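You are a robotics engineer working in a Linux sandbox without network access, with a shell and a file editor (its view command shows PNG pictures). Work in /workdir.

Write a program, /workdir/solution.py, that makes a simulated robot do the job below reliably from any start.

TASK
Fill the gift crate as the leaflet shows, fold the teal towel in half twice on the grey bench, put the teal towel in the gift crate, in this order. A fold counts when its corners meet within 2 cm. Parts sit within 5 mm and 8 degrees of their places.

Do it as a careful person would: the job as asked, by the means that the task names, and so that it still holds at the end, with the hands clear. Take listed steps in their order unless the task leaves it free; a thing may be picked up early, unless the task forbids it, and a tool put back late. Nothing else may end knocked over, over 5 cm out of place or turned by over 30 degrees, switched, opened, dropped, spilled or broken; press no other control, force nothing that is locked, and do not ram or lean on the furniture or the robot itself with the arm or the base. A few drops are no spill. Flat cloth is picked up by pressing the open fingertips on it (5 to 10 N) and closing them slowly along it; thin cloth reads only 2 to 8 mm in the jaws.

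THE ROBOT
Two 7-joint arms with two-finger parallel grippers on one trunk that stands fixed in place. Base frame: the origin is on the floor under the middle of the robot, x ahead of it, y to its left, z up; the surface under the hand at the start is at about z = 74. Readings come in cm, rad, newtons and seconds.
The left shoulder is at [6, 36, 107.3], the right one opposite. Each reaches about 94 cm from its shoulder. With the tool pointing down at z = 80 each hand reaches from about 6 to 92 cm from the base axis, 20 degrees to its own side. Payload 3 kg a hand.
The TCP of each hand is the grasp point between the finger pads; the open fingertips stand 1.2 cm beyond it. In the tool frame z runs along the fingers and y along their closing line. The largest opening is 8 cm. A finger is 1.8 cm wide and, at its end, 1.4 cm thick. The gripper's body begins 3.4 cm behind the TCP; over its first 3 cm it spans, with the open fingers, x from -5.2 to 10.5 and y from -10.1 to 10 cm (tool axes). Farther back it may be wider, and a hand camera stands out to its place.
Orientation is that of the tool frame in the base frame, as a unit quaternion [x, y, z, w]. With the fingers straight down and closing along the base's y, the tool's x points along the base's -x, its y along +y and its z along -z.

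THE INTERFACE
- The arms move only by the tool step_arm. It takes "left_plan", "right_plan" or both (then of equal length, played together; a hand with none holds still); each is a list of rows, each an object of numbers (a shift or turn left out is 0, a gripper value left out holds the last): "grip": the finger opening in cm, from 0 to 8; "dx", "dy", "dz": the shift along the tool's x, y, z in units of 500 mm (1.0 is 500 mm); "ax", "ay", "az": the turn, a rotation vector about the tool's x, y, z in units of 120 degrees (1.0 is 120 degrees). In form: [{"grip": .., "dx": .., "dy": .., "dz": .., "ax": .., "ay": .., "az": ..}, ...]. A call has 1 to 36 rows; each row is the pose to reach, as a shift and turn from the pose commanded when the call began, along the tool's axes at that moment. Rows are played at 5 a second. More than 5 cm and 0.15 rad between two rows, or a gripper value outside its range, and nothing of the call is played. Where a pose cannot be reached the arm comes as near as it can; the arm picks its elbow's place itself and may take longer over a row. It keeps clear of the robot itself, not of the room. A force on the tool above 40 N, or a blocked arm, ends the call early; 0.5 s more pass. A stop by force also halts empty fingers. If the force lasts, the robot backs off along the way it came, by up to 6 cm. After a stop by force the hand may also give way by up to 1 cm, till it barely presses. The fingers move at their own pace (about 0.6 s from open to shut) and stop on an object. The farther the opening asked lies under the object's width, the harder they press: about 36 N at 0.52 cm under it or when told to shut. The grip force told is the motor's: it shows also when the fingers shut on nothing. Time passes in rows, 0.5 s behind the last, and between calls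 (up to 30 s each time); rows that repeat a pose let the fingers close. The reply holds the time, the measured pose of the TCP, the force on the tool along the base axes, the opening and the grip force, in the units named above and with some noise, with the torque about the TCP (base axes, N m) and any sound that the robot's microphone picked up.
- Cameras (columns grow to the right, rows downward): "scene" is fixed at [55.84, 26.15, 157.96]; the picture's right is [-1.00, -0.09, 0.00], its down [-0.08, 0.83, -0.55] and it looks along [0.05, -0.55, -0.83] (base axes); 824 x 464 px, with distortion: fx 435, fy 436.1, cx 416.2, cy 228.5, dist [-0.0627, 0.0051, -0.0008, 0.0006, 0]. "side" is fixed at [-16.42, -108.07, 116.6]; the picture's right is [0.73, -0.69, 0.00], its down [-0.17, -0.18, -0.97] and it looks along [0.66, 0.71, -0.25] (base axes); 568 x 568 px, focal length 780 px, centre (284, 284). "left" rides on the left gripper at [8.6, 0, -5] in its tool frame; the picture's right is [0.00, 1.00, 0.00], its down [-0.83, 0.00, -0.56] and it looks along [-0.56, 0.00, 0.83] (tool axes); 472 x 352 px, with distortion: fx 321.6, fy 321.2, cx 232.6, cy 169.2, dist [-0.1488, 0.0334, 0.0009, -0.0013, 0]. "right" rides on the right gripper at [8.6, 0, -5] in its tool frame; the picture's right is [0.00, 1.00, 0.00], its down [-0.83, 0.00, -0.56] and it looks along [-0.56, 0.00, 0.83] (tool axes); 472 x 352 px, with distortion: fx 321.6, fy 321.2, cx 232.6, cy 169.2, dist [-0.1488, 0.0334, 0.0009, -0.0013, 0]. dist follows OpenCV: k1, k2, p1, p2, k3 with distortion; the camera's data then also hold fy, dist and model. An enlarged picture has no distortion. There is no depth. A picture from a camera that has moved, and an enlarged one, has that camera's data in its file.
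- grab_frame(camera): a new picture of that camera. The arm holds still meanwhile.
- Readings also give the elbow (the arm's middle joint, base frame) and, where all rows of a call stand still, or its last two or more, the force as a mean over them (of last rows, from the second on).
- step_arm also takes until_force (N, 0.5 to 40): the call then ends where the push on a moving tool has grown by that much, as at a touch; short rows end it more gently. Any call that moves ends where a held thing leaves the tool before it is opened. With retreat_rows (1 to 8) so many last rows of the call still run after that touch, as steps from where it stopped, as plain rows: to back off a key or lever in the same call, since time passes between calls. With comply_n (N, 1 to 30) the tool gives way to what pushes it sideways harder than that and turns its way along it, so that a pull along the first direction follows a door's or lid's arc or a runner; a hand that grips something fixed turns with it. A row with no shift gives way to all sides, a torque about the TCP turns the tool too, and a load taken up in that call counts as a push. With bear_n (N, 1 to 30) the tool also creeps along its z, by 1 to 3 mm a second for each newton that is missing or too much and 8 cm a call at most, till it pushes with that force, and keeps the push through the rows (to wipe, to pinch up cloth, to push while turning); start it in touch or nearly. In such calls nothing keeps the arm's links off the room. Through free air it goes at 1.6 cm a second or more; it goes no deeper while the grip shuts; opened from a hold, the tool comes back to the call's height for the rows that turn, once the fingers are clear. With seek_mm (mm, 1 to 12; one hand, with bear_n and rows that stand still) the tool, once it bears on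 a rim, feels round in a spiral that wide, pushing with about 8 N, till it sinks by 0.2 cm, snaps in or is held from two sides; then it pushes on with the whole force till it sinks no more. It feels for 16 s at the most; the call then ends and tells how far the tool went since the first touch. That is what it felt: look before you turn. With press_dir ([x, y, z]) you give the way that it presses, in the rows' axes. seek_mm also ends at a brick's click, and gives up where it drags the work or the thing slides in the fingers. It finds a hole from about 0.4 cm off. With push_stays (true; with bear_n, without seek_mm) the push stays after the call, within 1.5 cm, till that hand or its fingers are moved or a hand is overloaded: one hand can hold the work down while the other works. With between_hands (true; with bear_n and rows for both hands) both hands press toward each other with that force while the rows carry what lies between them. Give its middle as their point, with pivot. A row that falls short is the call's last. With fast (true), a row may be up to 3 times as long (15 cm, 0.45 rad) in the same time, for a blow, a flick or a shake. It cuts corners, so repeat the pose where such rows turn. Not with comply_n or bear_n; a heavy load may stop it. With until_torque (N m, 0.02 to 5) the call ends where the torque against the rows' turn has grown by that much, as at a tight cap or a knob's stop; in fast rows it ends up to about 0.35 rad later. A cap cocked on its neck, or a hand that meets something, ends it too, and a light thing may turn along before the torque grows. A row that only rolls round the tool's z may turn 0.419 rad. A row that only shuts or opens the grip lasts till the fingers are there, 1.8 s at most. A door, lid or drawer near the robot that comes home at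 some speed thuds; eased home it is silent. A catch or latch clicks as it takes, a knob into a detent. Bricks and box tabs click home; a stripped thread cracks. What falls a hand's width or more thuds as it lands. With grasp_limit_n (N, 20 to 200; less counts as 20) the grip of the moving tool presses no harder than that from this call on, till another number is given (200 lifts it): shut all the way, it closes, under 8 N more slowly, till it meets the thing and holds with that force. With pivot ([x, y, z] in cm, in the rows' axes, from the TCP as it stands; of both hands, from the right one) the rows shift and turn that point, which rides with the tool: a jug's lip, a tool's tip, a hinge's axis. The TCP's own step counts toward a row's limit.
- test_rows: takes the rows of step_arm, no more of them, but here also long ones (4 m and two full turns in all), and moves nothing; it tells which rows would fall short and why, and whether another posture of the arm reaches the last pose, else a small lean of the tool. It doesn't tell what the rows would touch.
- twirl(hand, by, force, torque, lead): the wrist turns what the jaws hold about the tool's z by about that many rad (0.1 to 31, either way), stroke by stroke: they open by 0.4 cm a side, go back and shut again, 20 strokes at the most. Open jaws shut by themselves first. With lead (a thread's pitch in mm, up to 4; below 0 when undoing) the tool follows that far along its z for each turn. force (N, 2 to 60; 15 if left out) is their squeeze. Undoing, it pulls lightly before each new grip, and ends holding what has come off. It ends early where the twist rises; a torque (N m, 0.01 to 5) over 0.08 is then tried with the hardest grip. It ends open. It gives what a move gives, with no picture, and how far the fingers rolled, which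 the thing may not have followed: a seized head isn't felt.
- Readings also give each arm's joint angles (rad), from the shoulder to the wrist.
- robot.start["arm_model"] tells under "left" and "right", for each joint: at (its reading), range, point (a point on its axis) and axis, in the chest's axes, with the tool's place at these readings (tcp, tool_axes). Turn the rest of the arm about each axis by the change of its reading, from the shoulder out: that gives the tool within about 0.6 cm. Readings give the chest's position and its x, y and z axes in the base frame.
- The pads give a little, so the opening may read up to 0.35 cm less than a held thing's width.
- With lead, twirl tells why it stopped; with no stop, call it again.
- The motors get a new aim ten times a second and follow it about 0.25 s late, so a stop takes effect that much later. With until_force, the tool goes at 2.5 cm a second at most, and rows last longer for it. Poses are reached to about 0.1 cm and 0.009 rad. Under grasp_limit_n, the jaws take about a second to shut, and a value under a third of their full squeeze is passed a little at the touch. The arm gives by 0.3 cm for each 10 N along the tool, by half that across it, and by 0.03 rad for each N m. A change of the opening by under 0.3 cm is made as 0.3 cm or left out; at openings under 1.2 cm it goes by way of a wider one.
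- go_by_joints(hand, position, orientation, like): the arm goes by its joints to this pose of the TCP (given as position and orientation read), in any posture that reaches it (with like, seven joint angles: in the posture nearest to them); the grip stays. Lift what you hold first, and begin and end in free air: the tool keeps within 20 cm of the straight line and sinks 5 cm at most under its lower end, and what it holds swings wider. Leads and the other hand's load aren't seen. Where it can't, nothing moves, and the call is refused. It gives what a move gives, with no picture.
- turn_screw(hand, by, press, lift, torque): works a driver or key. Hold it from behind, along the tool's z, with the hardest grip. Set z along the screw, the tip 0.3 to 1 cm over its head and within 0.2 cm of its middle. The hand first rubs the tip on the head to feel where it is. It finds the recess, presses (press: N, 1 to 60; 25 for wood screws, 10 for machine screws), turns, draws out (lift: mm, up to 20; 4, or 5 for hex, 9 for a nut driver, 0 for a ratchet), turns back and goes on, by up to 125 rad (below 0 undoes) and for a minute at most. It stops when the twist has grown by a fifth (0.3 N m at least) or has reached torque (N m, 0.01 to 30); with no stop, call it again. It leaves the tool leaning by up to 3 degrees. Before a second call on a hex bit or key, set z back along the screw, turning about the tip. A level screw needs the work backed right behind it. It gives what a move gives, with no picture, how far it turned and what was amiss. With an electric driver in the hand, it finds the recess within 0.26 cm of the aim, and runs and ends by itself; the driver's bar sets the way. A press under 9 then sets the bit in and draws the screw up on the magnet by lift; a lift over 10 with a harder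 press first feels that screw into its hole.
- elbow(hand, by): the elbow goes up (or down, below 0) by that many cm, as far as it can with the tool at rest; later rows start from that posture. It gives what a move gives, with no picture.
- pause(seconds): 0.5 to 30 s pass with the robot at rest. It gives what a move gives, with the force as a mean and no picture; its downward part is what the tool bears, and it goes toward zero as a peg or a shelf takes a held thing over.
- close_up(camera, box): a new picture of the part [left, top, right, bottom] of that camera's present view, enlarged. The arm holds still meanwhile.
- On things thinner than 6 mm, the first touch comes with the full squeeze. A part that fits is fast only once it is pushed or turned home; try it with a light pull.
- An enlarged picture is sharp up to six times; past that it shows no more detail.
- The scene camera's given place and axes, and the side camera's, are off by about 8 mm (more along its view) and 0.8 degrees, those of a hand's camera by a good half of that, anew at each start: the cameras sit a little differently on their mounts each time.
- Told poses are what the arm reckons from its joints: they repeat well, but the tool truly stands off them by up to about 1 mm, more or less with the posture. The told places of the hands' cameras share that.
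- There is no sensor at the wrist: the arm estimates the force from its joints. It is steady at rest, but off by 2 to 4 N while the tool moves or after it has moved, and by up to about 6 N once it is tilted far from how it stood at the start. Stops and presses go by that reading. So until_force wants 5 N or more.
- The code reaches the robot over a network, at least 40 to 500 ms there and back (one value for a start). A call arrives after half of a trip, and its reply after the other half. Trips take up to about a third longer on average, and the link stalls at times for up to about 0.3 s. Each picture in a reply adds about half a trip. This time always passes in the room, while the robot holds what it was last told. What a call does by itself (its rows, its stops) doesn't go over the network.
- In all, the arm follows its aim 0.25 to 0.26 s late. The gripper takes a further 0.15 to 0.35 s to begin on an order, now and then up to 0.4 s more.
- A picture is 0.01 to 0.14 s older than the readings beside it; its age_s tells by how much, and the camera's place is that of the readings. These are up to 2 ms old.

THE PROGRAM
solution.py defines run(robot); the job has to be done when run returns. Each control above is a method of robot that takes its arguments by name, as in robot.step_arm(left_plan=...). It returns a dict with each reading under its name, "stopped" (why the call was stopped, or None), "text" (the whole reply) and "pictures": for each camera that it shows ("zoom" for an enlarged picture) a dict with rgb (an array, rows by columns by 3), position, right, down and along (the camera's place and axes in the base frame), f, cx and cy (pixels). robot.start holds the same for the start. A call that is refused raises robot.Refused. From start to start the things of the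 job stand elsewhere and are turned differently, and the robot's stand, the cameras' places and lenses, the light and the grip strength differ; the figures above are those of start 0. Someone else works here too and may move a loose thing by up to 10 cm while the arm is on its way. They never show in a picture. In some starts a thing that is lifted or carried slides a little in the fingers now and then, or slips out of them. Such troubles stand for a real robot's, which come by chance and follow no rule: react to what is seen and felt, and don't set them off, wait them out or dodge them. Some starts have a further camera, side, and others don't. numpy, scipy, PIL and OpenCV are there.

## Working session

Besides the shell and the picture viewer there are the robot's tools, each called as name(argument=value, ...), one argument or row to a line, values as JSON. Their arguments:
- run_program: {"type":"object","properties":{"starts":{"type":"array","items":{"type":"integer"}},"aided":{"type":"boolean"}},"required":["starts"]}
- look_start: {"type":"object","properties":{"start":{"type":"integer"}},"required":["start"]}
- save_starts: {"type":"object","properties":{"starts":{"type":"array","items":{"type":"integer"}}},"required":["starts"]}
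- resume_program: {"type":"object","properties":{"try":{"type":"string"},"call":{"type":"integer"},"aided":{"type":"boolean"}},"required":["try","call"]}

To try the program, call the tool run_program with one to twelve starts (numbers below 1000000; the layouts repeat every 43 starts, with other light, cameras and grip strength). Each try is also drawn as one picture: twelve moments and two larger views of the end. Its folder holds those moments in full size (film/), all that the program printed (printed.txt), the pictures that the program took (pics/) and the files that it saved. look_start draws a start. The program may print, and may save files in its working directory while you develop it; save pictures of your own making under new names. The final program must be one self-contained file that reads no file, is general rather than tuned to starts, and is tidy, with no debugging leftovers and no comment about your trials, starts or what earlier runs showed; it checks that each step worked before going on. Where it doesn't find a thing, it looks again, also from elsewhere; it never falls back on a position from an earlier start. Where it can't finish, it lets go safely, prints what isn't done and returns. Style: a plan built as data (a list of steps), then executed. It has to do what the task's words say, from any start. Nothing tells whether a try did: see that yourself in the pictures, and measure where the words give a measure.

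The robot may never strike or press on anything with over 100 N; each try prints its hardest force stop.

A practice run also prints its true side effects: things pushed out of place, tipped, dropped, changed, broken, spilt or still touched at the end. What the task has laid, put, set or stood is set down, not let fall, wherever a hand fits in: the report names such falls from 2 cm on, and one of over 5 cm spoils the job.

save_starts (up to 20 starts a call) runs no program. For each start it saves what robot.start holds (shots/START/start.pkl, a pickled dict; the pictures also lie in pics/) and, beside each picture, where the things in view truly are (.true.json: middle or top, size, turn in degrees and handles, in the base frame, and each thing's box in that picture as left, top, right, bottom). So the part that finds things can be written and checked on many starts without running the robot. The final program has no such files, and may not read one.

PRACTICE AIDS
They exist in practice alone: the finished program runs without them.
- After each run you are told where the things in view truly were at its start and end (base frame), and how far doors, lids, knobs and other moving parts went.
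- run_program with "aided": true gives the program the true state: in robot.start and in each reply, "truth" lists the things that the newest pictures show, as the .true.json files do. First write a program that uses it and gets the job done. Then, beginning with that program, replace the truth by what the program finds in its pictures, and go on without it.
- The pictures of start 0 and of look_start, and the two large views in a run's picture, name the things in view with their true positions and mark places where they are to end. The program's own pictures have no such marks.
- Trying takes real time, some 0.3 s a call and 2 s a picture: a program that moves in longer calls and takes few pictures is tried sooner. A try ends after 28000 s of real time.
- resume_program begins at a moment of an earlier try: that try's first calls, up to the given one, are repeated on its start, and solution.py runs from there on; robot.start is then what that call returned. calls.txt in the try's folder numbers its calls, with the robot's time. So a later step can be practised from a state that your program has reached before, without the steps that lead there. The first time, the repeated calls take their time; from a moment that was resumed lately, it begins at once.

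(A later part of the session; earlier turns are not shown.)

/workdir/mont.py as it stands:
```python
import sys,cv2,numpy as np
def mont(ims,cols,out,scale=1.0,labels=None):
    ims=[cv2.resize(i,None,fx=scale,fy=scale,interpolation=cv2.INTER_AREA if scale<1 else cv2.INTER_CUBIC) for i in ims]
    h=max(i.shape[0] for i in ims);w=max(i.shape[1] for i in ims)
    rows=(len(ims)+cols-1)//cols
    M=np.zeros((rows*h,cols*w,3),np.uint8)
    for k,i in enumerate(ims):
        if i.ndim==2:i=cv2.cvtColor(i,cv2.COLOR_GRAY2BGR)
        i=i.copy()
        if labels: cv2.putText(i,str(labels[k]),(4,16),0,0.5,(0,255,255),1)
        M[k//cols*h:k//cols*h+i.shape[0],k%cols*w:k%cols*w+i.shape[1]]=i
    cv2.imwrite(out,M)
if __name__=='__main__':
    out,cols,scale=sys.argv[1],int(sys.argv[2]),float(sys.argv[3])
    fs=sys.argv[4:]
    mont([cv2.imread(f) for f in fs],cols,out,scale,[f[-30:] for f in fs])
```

run_program(
  starts=[215,217,218,220,221,222,223,225,227,228,229,230],
  aided=false,
)

```text
start 215: the program ran to its end; ended at 656 s after 373 calls; force stops 0; side effects: none; picture: runs/074_start215/film.png
truly, at the start (base frame, cm): gift crate middle [63.9, -24.0, 76.5], turned -94.0 degrees; small shampoo bottle middle [67.9, -47.7, 78.8], turned -90.0 degrees; small body wash bottle middle [73.6, -44.5, 78.8], turned -90.0 degrees; small lotion bottle middle [67.9, -41.3, 78.8], turned -90.0 degrees; hand cream jar middle [51.2, -41.8, 76.6], turned -90.0 degrees; guest soap carton middle [62.2, -44.5, 77.5], turned -90.0 degrees; lip balm middle [56.9, -46.6, 77.7], turned -167.0 degrees; scent roller middle [57.0, -40.3, 78.4], turned -90.0 degrees; nail brush carton middle [58.1, -53.3, 76.6], turned 151.0 degrees; gift card middle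 [78.9, -44.5, 78.9], turned -90.0 degrees; teal towel middle [64.5, 0.4, 76.1], its own corners [[57.9, -1.8, 77.0], [63.5, 4.5, 74.2], [56.6, 4.3, 74.3], [73.5, -10.3, 74.3]], 25% lying open; grey bench top [83.5, -38.5, 74.0], turned -90.0 degrees; gift crate top [57.4, -23.5, 74.6], turned -94.0 degrees
truly, at the end (base frame, cm): gift crate middle [63.9, -24.0, 76.5], turned -94.0 degrees; small shampoo bottle middle [77.0, -16.8, 79.4], turned 1.0 degrees; small body wash bottle middle [76.5, -21.7, 79.4], turned -154.0 degrees; small lotion bottle middle [76.2, -26.6, 79.4], turned -27.0 degrees; hand cream jar middle [75.8, -32.2, 77.2], turned -74.0 degrees; guest soap carton middle [70.8, -17.5, 78.1], turned 86.0 degrees; lip balm middle [70.4, -22.8, 78.3], turned 159.0 degrees; scent roller middle [70.2, -26.3, 79.0], turned -29.0 degrees; nail brush carton middle [69.8, -31.6, 77.6], turned -94.0 degrees; gift card middle [80.4, -25.2, 81.3], turned -94.0 degrees; teal towel middle [57.9, -22.5, 75.9], its own corners [[65.2, -16.0, 75.5], [65.6, -16.4, 74.9], [66.6, -17.7, 77.1], [66.3, -16.7, 76.4]], 27% lying open; grey bench top [83.5, -38.5, 74.0], turned -90.0 degrees; gift crate top [57.4, -23.5, 74.6], turned -94.0 degrees; toiletries holder middle [64.0, -44.5, 75.7], turned -90.0 degrees
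All steps were carried out.

start 217: the program ran to its end; ended at 639 s after 386 calls; force stops 0; side effects: none; picture: runs/074_start217/film.png
truly, at the start (base frame, cm): gift crate middle [58.1, -19.9, 76.5], turned -91.0 degrees; small shampoo bottle middle [62.9, -42.7, 78.8], turned -90.0 degrees; small body wash bottle middle [68.6, -39.5, 78.8], turned -90.0 degrees; small lotion bottle middle [62.9, -36.3, 78.8], turned -90.0 degrees; hand cream jar middle [46.2, -36.8, 76.6], turned -90.0 degrees; guest soap carton middle [57.2, -39.5, 77.5], turned -90.0 degrees; lip balm middle [41.8, -46.5, 77.3], turned 54.0 degrees; scent roller middle [52.0, -35.3, 78.4], turned -90.0 degrees; nail brush carton middle [52.0, -42.0, 77.0], turned -90.0 degrees; gift card middle [73.9, -39.5, 78.9], turned -90.0 degrees; teal towel middle [61.8, 7.8, 76.2], its own corners [[57.5, 2.0, 75.7], [58.7, 10.1, 74.2], [54.0, 7.7, 74.3], [75.6, 3.9, 74.4]], 24% lying open; grey bench top [78.5, -33.5, 74.0], turned -90.0 degrees; gift crate top [51.6, -19.7, 74.6], turned -91.0 degrees; toiletries holder middle [59.1, -39.5, 75.7], turned -90.0 degrees
truly, at the end (base frame, cm): gift crate middle [58.1, -19.9, 76.5], turned -91.0 degrees; small shampoo bottle middle [70.8, -12.1, 79.4], turned 2.0 degrees; small body wash bottle middle [70.7, -17.1, 79.4], turned -141.0 degrees; small lotion bottle middle [70.6, -21.8, 79.4], turned -23.0 degrees; hand cream jar middle [70.5, -27.5, 77.2], turned -79.0 degrees; guest soap carton middle [64.8, -13.1, 78.1], turned 89.0 degrees; lip balm middle [64.6, -18.4, 78.3], turned 42.0 degrees; scent roller middle [64.5, -22.0, 79.0], turned -25.0 degrees; nail brush carton middle [64.4, -27.2, 77.6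], turned 89.0 degrees; gift card middle [74.6, -20.3, 81.3], turned -92.0 degrees; teal towel middle [52.2, -19.1, 76.0], its own corners [[59.6, -12.9, 75.5], [59.8, -13.3, 74.9], [60.2, -13.6, 76.7], [60.1, -12.4, 76.2]], 26% lying open; grey bench top [78.5, -33.5, 74.0], turned -90.0 degrees; gift crate top [51.6, -19.7, 74.6], turned -91.0 degrees; toiletries holder middle [59.1, -39.4, 75.7], turned -90.0 degrees
All steps were carried out.

start 218: the program ran to its end; ended at 699 s after 407 calls; force stops 0; side effects: none; picture: runs/074_start218/film.png
truly, at the start (base frame, cm): gift crate middle [60.0, -24.7, 76.5], turned -87.0 degrees; small shampoo bottle middle [62.9, -47.7, 78.8], turned -90.0 degrees; small body wash bottle middle [68.6, -44.5, 78.8], turned -90.0 degrees; small lotion bottle middle [62.9, -41.3, 78.8], turned -90.0 degrees; hand cream jar middle [46.2, -41.8, 76.6], turned -90.0 degrees; guest soap carton middle [57.2, -44.5, 77.5], turned -90.0 degrees; lip balm middle [51.3, -52.9, 77.3], turned 103.0 degrees; scent roller middle [52.0, -40.3, 78.4], turned -90.0 degrees; nail brush carton middle [52.0, -47.0, 77.0], turned -90.0 degrees; gift card middle [73.9, -44.5, 78.9], turned -90.0 degrees; teal towel middle [53.1, 9.6, 76.1], its own corners [[46.1, 5.9, 75.2], [50.8, 12.8, 74.2], [46.1, 13.9, 74.3], [65.5, 2.2, 74.3]], 24% lying open; grey bench top [78.5, -38.5, 74.0], turned -90.0 degrees; gift crate top [53.5, -25.0, 74.6], turned -87.0 degrees; toiletries holder middle [59.1, -44.5, 75.7], turned -90.0 degrees
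truly, at the end (base frame, cm): gift crate middle [60.0, -24.7, 76.5], turned -87.0 degrees; small shampoo bottle middle [72.1, -16.0, 79.4], turned 22.0 degrees; small body wash bottle middle [72.3, -21.0, 79.4], turned -145.0 degrees; small lotion bottle middle [72.6, -25.8, 79.4], turned -28.0 degrees; hand cream jar middle [72.7, -31.4, 77.2], turned -60.0 degrees; guest soap carton middle [66.1, -17.4, 78.1], turned 93.0 degrees; lip balm middle [66.3, -22.7, 78.3], turned 144.0 degrees; scent roller middle [66.5, -26.3, 79.0], turned -24.0 degrees; nail brush carton middle [66.7, -31.4, 77.6], turned -88.0 degrees; gift card middle [76.5, -23.9, 81.3], turned -87.0 degrees; teal towel middle [53.6, -24.6, 75.9], its own corners [[60.5, -17.4, 75.4], [61.2, -17.5, 75.9], [60.6, -17.9, 77.6], [60.0, -17.8, 74.9]], 26% lying open; grey bench top [78.5, -38.5, 74.0], turned -90.0 degrees; gift crate top [53.5, -25.0, 74.6], turned -87.0 degrees; toiletries holder middle [59.1, -44.5, 75.7], turned -90.0 degrees
All steps were carried out.

start 220: the program ran to its end; ended at 1293 s after 641 calls; force stops 0; side effects: none; picture: runs/074_start220/film.png
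truly, at the start (base frame, cm): gift crate middle [70.1, -20.6, 76.5], turned -91.0 degrees; small shampoo bottle middle [72.8, -43.4, 78.8], turned -91.0 degrees; small body wash bottle middle [78.5, -40.2, 78.8], turned -91.0 degrees; small lotion bottle middle [72.9, -37.0, 78.8], turned -91.0 degrees; hand cream jar middle [56.2, -37.3, 76.6], turned -91.0 degrees; guest soap carton middle [67.1, -40.1, 77.5], turned -91.0 degrees; lip balm middle [56.1, -44.0, 77.7], turned -91.0 degrees; scent roller middle [62.0, -35.8, 78.4], turned -91.0 degrees; nail brush carton middle [61.9, -42.5, 77.0], turned -91.0 degrees; gift card middle [83.8, -40.3, 78.9], turned -91.0 degrees; teal towel middle [67.3, 7.5, 76.1], its own corners [[61.4, 3.4, 76.0], [64.8, 10.5, 74.2], [59.9, 9.2, 74.5], [79.4, -0.2, 74.4]], 23% lying open; grey bench top [88.5, -33.5, 74.0], turned -90.0 degrees; gift crate top [63.6, -20.5, 74.6], turned -91.0 degrees; toiletries holder middle [69.0, -40.1, 75.7], turned -91.0 degrees
truly, at the end (base frame, cm): gift crate middle [71.0, -20.2, 76.5], turned -93.0 degrees; small shampoo bottle middle [83.8, -12.8, 79.4], turned -137.0 degrees; small body wash bottle middle [83.5, -17.7, 79.4], turned -151.0 degrees; small lotion bottle middle [83.3, -22.5, 79.4], turned -28.0 degrees; hand cream jar middle [83.1, -28.3, 77.2], turned -113.0 degrees; guest soap carton middle [77.8, -13.6, 78.1], turned 87.0 degrees; lip balm middle [77.5, -18.9, 78.3], turned -81.0 degrees; scent roller middle [77.3, -22.4, 79.0], turned -38.0 degrees; nail brush carton middle [77.0, -27.7, 77.6], turned 87.0 degrees; gift card middle [87.5, -21.1, 81.3], turned -93.0 degrees; teal towel middle [63.1, -18.8, 75.9], its own corners [[55.6, -12.4, 76.6], [56.5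, -11.9, 75.5], [55.9, -12.1, 74.9], [55.4, -12.4, 77.3]], 26% lying open; grey bench top [88.5, -33.5, 74.0], turned -90.0 degrees; gift crate top [64.5, -19.9, 74.6], turned -93.0 degrees
All steps were carried out.

start 221: the program ran to its end; ended at 708 s after 407 calls; force stops 0; side effects: none; picture: runs/074_start221/film.png
truly, at the start (base frame, cm): gift crate middle [58.6, -20.3, 76.5], turned -93.0 degrees; small shampoo bottle middle [62.9, -42.7, 78.8], turned -90.0 degrees; small body wash bottle middle [68.6, -39.5, 78.8], turned -90.0 degrees; small lotion bottle middle [62.9, -36.3, 78.8], turned -90.0 degrees; hand cream jar middle [46.2, -36.8, 76.6], turned -90.0 degrees; guest soap carton middle [57.2, -39.5, 77.5], turned -90.0 degrees; lip balm middle [41.9, -45.3, 77.3], turned -24.0 degrees; scent roller middle [52.0, -35.3, 78.4], turned -90.0 degrees; nail brush carton middle [52.0, -42.0, 77.0], turned -90.0 degrees; gift card middle [73.9, -39.5, 78.9], turned -90.0 degrees; teal towel middle [67.3, 15.0, 76.4], its own corners [[58.6, 7.6, 74.5], [66.4, 18.9, 74.2], [60.6, 17.1, 74.3], [75.1, 4.8, 74.3]], 23% lying open; grey bench top [78.5, -33.5, 74.0], turned -90.0 degrees; gift crate top [52.1, -20.0, 74.6], turned -93.0 degrees; toiletries holder middle [59.1, -39.5, 75.7], turned -90.0 degrees; gift set leaflet middle [91.8, -33.7, 87.3], turned -95.0 degrees
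truly, at the end (base frame, cm): gift crate middle [58.6, -20.4, 76.5], turned -93.0 degrees; small shampoo bottle middle [71.4, -13.0, 79.4], turned -2.0 degrees; small body wash bottle middle [71.1, -17.8, 79.4], turned -154.0 degrees; small lotion bottle middle [71.0, -22.6, 79.4], turned -36.0 degrees; hand cream jar middle [70.7, -28.3, 77.2], turned -70.0 degrees; guest soap carton middle [65.3, -13.8, 78.1], turned 87.0 degrees; lip balm middle [65.1, -19.0, 78.3], turned 5.0 degrees; scent roller middle [65.0, -22.6, 79.0], turned -31.0 degrees; nail brush carton middle [64.7, -27.7, 77.6], turned -93.0 degrees; gift card middle [75.1, -21.2, 81.3], turned -92.0 degrees; teal towel middle [52.1, -19.5, 75.9], its own corners [[59.3, -12.9, 76.9], [59.6, -13.0, 74.9], [59.3, -12.9, 75.6], [60.0, -12.8, 76.2]], 24% lying open; grey bench top [78.5, -33.5, 74.0], turned -90.0 degrees; gift crate top [52.1, -20.1, 74.6], turned -93.0 degrees; toiletries holder middle [59.1, -39.5, 75.7], turned -90.0 degrees
All steps were carried out.

start 222: the program ran to its end; ended at 1261 s after 595 calls; force stops 0; side effects: none; picture: runs/074_start222/film.png
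truly, at the start (base frame, cm): gift crate middle [70.0, -25.0, 76.5], turned -92.0 degrees; small shampoo bottle middle [72.9, -47.7, 78.8], turned -90.0 degrees; small body wash bottle middle [78.6, -44.5, 78.8], turned -90.0 degrees; small lotion bottle middle [72.9, -41.3, 78.8], turned -90.0 degrees; hand cream jar middle [56.2, -41.8, 76.6], turned -90.0 degrees; guest soap carton middle [67.2, -44.5, 77.5], turned -90.0 degrees; lip balm middle [52.2, -49.6, 77.3], turned -171.0 degrees; scent roller middle [62.0, -40.3, 78.4], turned -90.0 degrees; nail brush carton middle [62.0, -47.0, 77.0], turned -90.0 degrees; gift card middle [83.9, -44.5, 78.9], turned -90.0 degrees; teal towel middle [70.4, 2.7, 76.3], its own corners [[63.2, 0.7, 77.1], [69.1, 7.5, 74.2], [63.1, 5.3, 74.3], [78.6, -8.0, 74.3]], 23% lying open; grey bench top [88.5, -38.5, 74.0], turned -90.0 degrees; gift crate top [63.5, -24.8, 74.6], turned -92.0 degrees; toiletries holder middle [69.1, -44.5, 75.7], turned -90.0 degrees
truly, at the end (base frame, cm): gift crate middle [69.9, -25.1, 76.5], turned -92.0 degrees; small shampoo bottle middle [82.7, -17.3, 79.4], turned 7.0 degrees; small body wash bottle middle [82.4, -22.2, 79.4], turned -149.0 degrees; small lotion bottle middle [82.3, -27.1, 79.4], turned -28.0 degrees; hand cream jar middle [82.2, -32.9, 77.2], turned -78.0 degrees; guest soap carton middle [76.6, -18.3, 78.1], turned 88.0 degrees; lip balm middle [76.4, -23.6, 78.3], turned -142.0 degrees; scent roller middle [76.4, -27.2, 79.0], turned -28.0 degrees; nail brush carton middle [76.1, -32.3, 77.6], turned -92.0 degrees; gift card middle [86.5, -25.6, 81.3], turned -92.0 degrees; teal towel middle [63.9, -23.4, 75.9], its own corners [[71.7, -17.7, 77.5], [71.8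, -16.3, 76.2], [71.3, -16.6, 75.6], [70.7, -17.0, 74.9]], 26% lying open; grey bench top [88.5, -38.5, 74.0], turned -90.0 degrees; gift crate top [63.4, -24.8, 74.6], turned -92.0 degrees
All steps were carried out.

start 223: the program ran to its end; ended at 3162 s after 1522 calls; force stops 0; side effects: none; picture: runs/074_start223/film.png
truly, at the start (base frame, cm): gift crate middle [73.6, -18.8, 76.5], turned -92.0 degrees; small shampoo bottle middle [77.9, -42.7, 78.8], turned -90.0 degrees; small body wash bottle middle [83.6, -39.5, 78.8], turned -90.0 degrees; small lotion bottle middle [77.9, -36.3, 78.8], turned -90.0 degrees; hand cream jar middle [61.2, -36.8, 76.6], turned -90.0 degrees; guest soap carton middle [72.2, -39.5, 77.5], turned -90.0 degrees; lip balm middle [59.3, -48.2, 77.3], turned 131.0 degrees; scent roller middle [67.0, -35.3, 78.4], turned -90.0 degrees; nail brush carton middle [67.0, -42.0, 77.0], turned -90.0 degrees; gift card middle [88.9, -39.5, 78.9], turned -90.0 degrees; teal towel middle [72.9, 10.3, 76.2], its own corners [[68.0, 4.9, 76.0], [70.1, 13.2, 74.2], [64.9, 10.4, 74.3], [85.8, 5.0, 74.3]], 23% lying open; grey bench top [93.5, -33.5, 74.0], turned -90.0 degrees; gift crate top [67.1, -18.6, 74.6], turned -92.0 degrees; toiletries holder middle [74.1, -39.5, 75.7], turned -90.0 degrees
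truly, at the end (base frame, cm): gift crate middle [74.8, -20.0, 76.5], turned -89.0 degrees; small shampoo bottle middle [87.1, -11.6, 79.4], turned -108.0 degrees; small body wash bottle middle [87.3, -16.6, 79.4], turned -41.0 degrees; small lotion bottle middle [87.4, -21.5, 79.4], turned -31.0 degrees; hand cream jar middle [87.5, -27.0, 77.2], turned -69.0 degrees; guest soap carton middle [81.2, -12.9, 78.1], turned 91.0 degrees; lip balm middle [81.3, -18.2, 78.3], turned 161.0 degrees; scent roller middle [81.3, -21.8, 79.0], turned -28.0 degrees; nail brush carton middle [81.5, -27.0, 77.6], turned -89.0 degrees; gift card middle [91.3, -19.6, 81.3], turned -89.0 degrees; teal towel middle [67.8, -19.2, 75.9], its own corners [[59.5, -13.4, 76.5], [60.1, -13.4, 75.5], [59.9, -12.8, 74.9], [59.8, -14.0, 77.0]], 25% lying open; grey bench top [93.5, -33.5, 74.0], turned -90.0 degrees; gift crate top [68.3, -20.2, 74.6], turned -89.0 degrees
All steps were carried out.

start 225: the program ran to its end; ended at 213 s after 116 calls; force stops 0; side effects: none; picture: runs/074_start225/film.png
truly, at the start (base frame, cm): gift crate middle [49.7, -18.5, 76.5], turned -99.0 degrees; small shampoo bottle middle [52.9, -42.7, 78.8], turned -90.0 degrees; small body wash bottle middle [58.6, -39.5, 78.8], turned -90.0 degrees; small lotion bottle middle [52.9, -36.3, 78.8], turned -90.0 degrees; hand cream jar middle [36.2, -36.8, 76.6], turned -90.0 degrees; guest soap carton middle [47.2, -39.5, 77.5], turned -90.0 degrees; lip balm middle [31.6, -48.4, 77.3], turned -62.0 degrees; scent roller middle [42.0, -35.3, 78.4], turned -90.0 degrees; nail brush carton middle [40.3, -48.2, 76.6], turned -8.0 degrees; gift card middle [63.9, -39.5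, 78.9], turned -90.0 degrees; teal towel middle [49.9, 8.8, 76.1], its own corners [[44.7, 3.6, 75.8], [47.1, 11.7, 74.2], [42.4, 9.7, 74.3], [62.4, 1.9, 74.4]], 24% lying open; grey bench top [68.5, -33.5, 74.0], turned -90.0 degrees; gift crate top [43.2, -17.5, 74.6], turned -99.0 degrees; toiletries holder middle [49.0, -39.5, 75.7], turned -90.0 degrees; gift set leaflet middle [84.9, -22.5, 87.3], turned -75.0 degrees
truly, at the end (base frame, cm): gift crate middle [49.7, -18.5, 76.5], turned -99.0 degrees; small shampoo bottle middle [63.2, -12.3, 79.4], turned 4.0 degrees; small body wash bottle middle [62.4, -17.3, 79.4], turned -149.0 degrees; small lotion bottle middle [61.7, -22.0, 79.4], turned -33.0 degrees; hand cream jar middle [61.0, -27.7, 77.2], turned -90.0 degrees; guest soap carton middle [47.2, -39.5, 77.5], turned -90.0 degrees; lip balm middle [31.6, -48.4, 77.3], turned -62.0 degrees; scent roller middle [42.0, -35.3, 78.4], turned -90.0 degrees; nail brush carton middle [57.5, -35.9, 78.2], turned 58.0 degrees; gift card middle [66.1, -21.0, 81.3], turned -99.0 degrees; teal towel middle [49.9, 8.8, 76.1], its own corners [[44.7, 3.6, 75.8], [47.1, 11.7, 74.2], [42.4, 9.7, 74.3], [62.4, 1.9, 74.4]], 24% lying open; grey bench top [68.5, -33.5, 74.0], turned -90.0 degrees; gift crate top [43.2, -17.5, 74.6], turned -99.0 degrees; toiletries holder middle [49.0, -39.5, 75.7], turned -90.0 degrees
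Trouble: the nail brush carton cannot be taken where it lies.
Not done: put the nail brush carton in its place; put the lip balm in its place; put the scent roller in its place; put the soap carton in its place; check the filled crate; choose a place for folding; spread the towel; fold the towel in half; fold it in half again; push the towel to the crate's side; check that its corners meet; put the towel in the crate; check that it lies inside; check that its corners still meet

start 227: the program ran to its end; ended at 728 s after 439 calls; force stops 0; side effects: none; picture: runs/074_start227/film.png
truly, at the start (base frame, cm): gift crate middle [63.7, -20.2, 76.5], turned -90.0 degrees; small shampoo bottle middle [67.9, -42.7, 78.8], turned -90.0 degrees; small body wash bottle middle [73.6, -39.5, 78.8], turned -90.0 degrees; small lotion bottle middle [67.9, -36.3, 78.8], turned -90.0 degrees; hand cream jar middle [51.2, -36.8, 76.6], turned -90.0 degrees; guest soap carton middle [62.2, -39.5, 77.5], turned -90.0 degrees; lip balm middle [51.2, -43.5, 77.7], turned -90.0 degrees; scent roller middle [57.0, -35.3, 78.4], turned -90.0 degrees; nail brush carton middle [60.1, -48.0, 76.6], turned -179.0 degrees; gift card middle [78.9, -39.5, 78.9], turned -90.0 degrees; teal towel middle [66.7, 14.3, 76.0], its own corners [[60.5, 11.6, 75.8], [65.3, 17.2, 74.2], [58.8, 16.8, 74.3], [76.3, 4.0, 74.4]], 24% lying open; grey bench top [83.5, -33.5, 74.0], turned -90.0 degrees; gift crate top [57.2, -20.1, 74.6], turned -90.0 degrees; toiletries holder middle [64.1, -39.5, 75.7], turned -90.0 degrees
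truly, at the end (base frame, cm): gift crate middle [63.7, -20.3, 76.5], turned -90.0 degrees; small shampoo bottle middle [76.2, -12.2, 79.4], turned 8.0 degrees; small body wash bottle middle [76.2, -17.1, 79.4], turned -151.0 degrees; small lotion bottle middle [76.2, -21.9, 79.4], turned -21.0 degrees; hand cream jar middle [76.2, -27.6, 77.2], turned -117.0 degrees; guest soap carton middle [70.1, -13.3, 78.1], turned 90.0 degrees; lip balm middle [70.1, -18.6, 78.3], turned -84.0 degrees; scent roller middle [70.2, -22.1, 79.0], turned -30.0 degrees; nail brush carton middle [70.1, -27.4, 77.6], turned -90.0 degrees; gift card middle [80.3, -20.2, 81.3], turned -90.0 degrees; teal towel middle [57.1, -19.5, 75.9], its own corners [[64.1, -12.7, 76.9], [63.9, -13.1, 74.9], [63.7, -12.0, 75.5], [64.5, -12.2, 76.3]], 27% lying open; gift crate top [57.2, -20.2, 74.6], turned -90.0 degrees
All steps were carried out.

start 228: the program ran to its end; ended at 1070 s after 627 calls; force stops 0; side effects: none; picture: runs/074_start228/film.png
truly, at the start (base frame, cm): gift crate middle [60.9, -19.9, 76.5], turned -92.0 degrees; small shampoo bottle middle [62.9, -42.7, 78.8], turned -90.0 degrees; small body wash bottle middle [68.6, -39.5, 78.8], turned -90.0 degrees; small lotion bottle middle [62.9, -36.3, 78.8], turned -90.0 degrees; hand cream jar middle [39.9, -38.1, 76.2], turned -118.0 degrees; guest soap carton middle [57.2, -39.5, 77.5], turned -90.0 degrees; lip balm middle [57.0, -47.3, 77.3], turned -139.0 degrees; scent roller middle [52.0, -35.3, 78.4], turned -90.0 degrees; nail brush carton middle [51.0, -47.5, 76.6], turned 180.0 degrees; gift card middle [73.9, -39.5, 78.9], turned -90.0 degrees; teal towel middle [57.2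, 15.2, 76.2], its own corners [[51.2, 10.9, 76.0], [55.3, 18.2, 74.2], [49.8, 18.2, 75.2], [69.5, 7.6, 74.3]], 23% lying open; grey bench top [78.5, -33.5, 74.0], turned -90.0 degrees; gift crate top [54.4, -19.7, 74.6], turned -92.0 degrees; toiletries holder middle [59.1, -39.5, 75.7], turned -90.0 degrees
truly, at the end (base frame, cm): gift crate middle [60.8, -19.9, 76.5], turned -92.0 degrees; small shampoo bottle middle [73.5, -12.2, 79.4], turned 7.0 degrees; small body wash bottle middle [73.5, -17.0, 79.4], turned -143.0 degrees; small lotion bottle middle [73.3, -21.9, 79.4], turned -27.0 degrees; hand cream jar middle [73.2, -27.6, 77.2], turned -96.0 degrees; guest soap carton middle [67.6, -13.1, 78.1], turned 88.0 degrees; lip balm middle [67.4, -18.3, 78.3], turned -79.0 degrees; scent roller middle [67.3, -21.9, 79.0], turned -35.0 degrees; nail brush carton middle [67.1, -27.2, 77.6], turned -92.0 degrees; gift card middle [77.6, -20.4, 81.3], turned -92.0 degrees; teal towel middle [54.5, -18.6, 75.9], its own corners [[61.9, -12.5, 75.5], [62.3, -12.3, 74.9], [62.9, -13.1, 76.3], [61.7, -11.8, 76.1]], 26% lying open; grey bench top [78.5, -33.5, 74.0], turned -90.0 degrees; gift crate top [54.3, -19.7, 74.6], turned -92.0 degrees; toiletries holder middle [59.1, -39.5, 75.7], turned -90.0 degrees
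All steps were carried out.

start 229: the program ran to its end; ended at 666 s after 383 calls; force stops 0; side effects: none; picture: runs/074_start229/film.png
truly, at the start (base frame, cm): gift crate middle [55.7, -24.9, 76.5], turned -89.0 degrees; small shampoo bottle middle [57.9, -47.7, 78.8], turned -90.0 degrees; small body wash bottle middle [63.6, -44.5, 78.8], turned -90.0 degrees; small lotion bottle middle [57.9, -41.3, 78.8], turned -90.0 degrees; hand cream jar middle [41.2, -41.8, 76.6], turned -90.0 degrees; guest soap carton middle [52.2, -44.5, 77.5], turned -90.0 degrees; lip balm middle [51.5, -51.4, 77.3], turned 20.0 degrees; scent roller middle [47.0, -40.3, 78.4], turned -90.0 degrees; nail brush carton middle [45.1, -52.5, 76.6], turned 14.0 degrees; gift card middle [68.9, -44.5, 78.9], turned -90.0 degrees; teal towel middle [53.1, 4.5, 76.2], its own corners [[48.6, -1.0, 76.1], [50.1, 7.2, 74.2], [47.0, 2.6, 74.4], [66.6, -0.5, 74.3]], 24% lying open; grey bench top [73.5, -38.5, 74.0], turned -90.0 degrees; gift crate top [49.2, -25.0, 74.6], turned -89.0 degrees; toiletries holder middle [54.1, -44.5, 75.7], turned -90.0 degrees; gift set leaflet middle [86.8, -37.4, 87.3], turned -89.0 degrees
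truly, at the end (base frame, cm): gift crate middle [55.7, -24.9, 76.5], turned -89.0 degrees; small shampoo bottle middle [68.0, -16.6, 79.4], turned 18.0 degrees; small body wash bottle middle [68.1, -21.6, 79.4], turned -141.0 degrees; small lotion bottle middle [68.1, -26.4, 79.4], turned -27.0 degrees; hand cream jar middle [68.2, -32.0, 77.2], turned -45.0 degrees; guest soap carton middle [62.1, -17.9, 78.1], turned 91.0 degrees; lip balm middle [62.1, -23.2, 78.3], turned 90.0 degrees; scent roller middle [62.2, -26.7, 79.0], turned -25.0 degrees; nail brush carton middle [62.2, -32.0, 77.6], turned 91.0 degrees; gift card middle [72.2, -24.6, 81.3], turned -89.0 degrees; teal towel middle [49.7, -24.4, 75.9], its own corners [[57.4, -18.0, 76.8], [56.7, -18.7, 74.9], [57.2, -17.7, 75.6], [57.7, -17.6, 76.3]], 26% lying open; grey bench top [73.5, -38.5, 74.0], turned -90.0 degrees; gift crate top [49.2, -25.0, 74.6], turned -89.0 degrees; toiletries holder middle [54.1, -44.5, 75.7], turned -90.0 degrees
All steps were carried out.

start 230: the program ran to its end; ended at 610 s after 369 calls; force stops 0; side effects: none; picture: runs/074_start230/film.png
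truly, at the start (base frame, cm): gift crate middle [71.1, -23.7, 76.5], turned -90.0 degrees; small shampoo bottle middle [72.9, -47.7, 78.8], turned -90.0 degrees; small body wash bottle middle [78.6, -44.5, 78.8], turned -90.0 degrees; small lotion bottle middle [72.9, -41.3, 78.8], turned -90.0 degrees; hand cream jar middle [56.2, -41.8, 76.6], turned -90.0 degrees; guest soap carton middle [67.2, -44.5, 77.5], turned -90.0 degrees; lip balm middle [56.2, -48.5, 77.7], turned -90.0 degrees; scent roller middle [62.0, -40.3, 78.4], turned -90.0 degrees; nail brush carton middle [62.0, -47.0, 77.0], turned -90.0 degrees; gift card middle [83.9, -44.5, 78.9], turned -90.0 degrees; teal towel middle [68.9, 0.6, 76.1], its own corners [[62.8, -3.7, 75.6], [66.9, 3.6, 74.2], [61.4, 4.5, 74.7], [81.4, -7.1, 74.5]], 23% lying open; gift crate top [64.6, -23.7, 74.6], turned -90.0 degrees; toiletries holder middle [69.1, -44.5, 75.7], turned -90.0 degrees
truly, at the end (base frame, cm): gift crate middle [71.0, -23.7, 76.5], turned -90.0 degrees; small shampoo bottle middle [83.5, -15.7, 79.4], turned -121.0 degrees; small body wash bottle middle [83.5, -20.5, 79.4], turned -141.0 degrees; small lotion bottle middle [83.5, -25.4, 79.4], turned -19.0 degrees; hand cream jar middle [83.5, -31.2, 77.2], turned -46.0 degrees; guest soap carton middle [77.5, -16.8, 78.1], turned 90.0 degrees; lip balm middle [77.5, -22.1, 78.3], turned -73.0 degrees; scent roller middle [77.4, -25.6, 79.0], turned -27.0 degrees; nail brush carton middle [77.4, -30.8, 77.6], turned -90.0 degrees; gift card middle [87.8, -23.8, 81.3], turned -90.0 degrees; teal towel middle [64.6, -22.3, 75.9], its own corners [[71.5, -15.7, 75.6], [72.0, -15.5, 74.9], [72.8, -16.5, 76.9], [72.0, -15.5, 76.2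]], 26% lying open; gift crate top [64.5, -23.7, 74.6], turned -90.0 degrees
All steps were carried out.
```

```bash
cd /workdir; ls runs/074_start225/pics | grep png | tail -8; tail -32 runs/074_start225/calls.txt | awk '{printf "%s %s %s; ",$1,$2,$4}'; echo; ls runs/074_start215/pics | grep zoom | grep png; python mont.py v/a.png 3 0.9 $(ls runs/074_start225/pics/*.png | tail -6)
```

```text
102_right.png
104_right.png
114_right.png
120_right.png
122_right.png
135_right.png
138_right.png
140_right.png
85 148.1 test_rows; 86 148.3 test_rows; 87 149.2 step_arm; 88 152.0 step_arm; 89 153.6 step_arm; 90 154.9 step_arm; 91 160.5 step_arm; 92 160.7 grab_frame; 93 162.6 step_arm; 94 167.3 step_arm; 95 168.7 step_arm; 96 170.4 step_arm; 97 170.6 grab_frame; 98 178.2 step_arm; 99 178.4 grab_frame; 100 178.8 test_rows; 101 179.0 test_rows; 102 179.9 step_arm; 103 182.7 step_arm; 104 184.0 step_arm; 105 185.1 step_arm; 106 189.2 step_arm; 107 190.5 step_arm; 108 192.3 step_arm; 109 196.4 step_arm; 110 196.6 grab_frame; 111 200.8 step_arm; 112 201.1 grab_frame; 113 203.8 step_arm; 114 204.0 grab_frame; 115 211.3 step_arm; 116 213.0 go_by_joints; 
367_zoom.png
370_zoom.png
373_zoom.png
377_zoom.png
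414_zoom.png
419_zoom.png
```

```bash
cd /workdir && ls && wc -l src/*.py solution.py
```

```text
all2.py
bak
bias.py
build.sh
chain.py
col.py
col2.py
dev
ds.py
ed.py
f1.py
geo0.py
geo1.py
geo2.py
held.py
land.py
last.sh
log.pkl
lp.py
lv.py
mk.sh
mklab.py
mock.py
mont.py
mp.py
off.py
pics
pk.py
qs.py
rec.py
reg.py
reg1.py
reg3.py
res.py
runs
shots
solution.py
src
st.py
st2.py
start0
sums.py
t_a.py
t_c.py
t_cal.py
t_f.py
t_g.py
t_h.py
t_i.py
t_j.py
t_k.py
t_l.py
t_m.py
t_n.py
t_p.py
t_s.py
t_u.py
t_v.py
t_w.py
tr.py
tr.sh
trace.txt
tt.sh
tv.py
v
var.sh
zm.py
zm2.py
zm3.py
zv.py
   303 src/a_core.py
   383 src/b_sight.py
   211 src/c_arms.py
   273 src/d_world.py
   385 src/e_pack.py
   210 src/f_cloth.py
   241 src/g_nip.py
   231 src/h_towel.py
   227 src/i_fold.py
    58 src/z_run.py
  2522 solution.py
  5044 total
```

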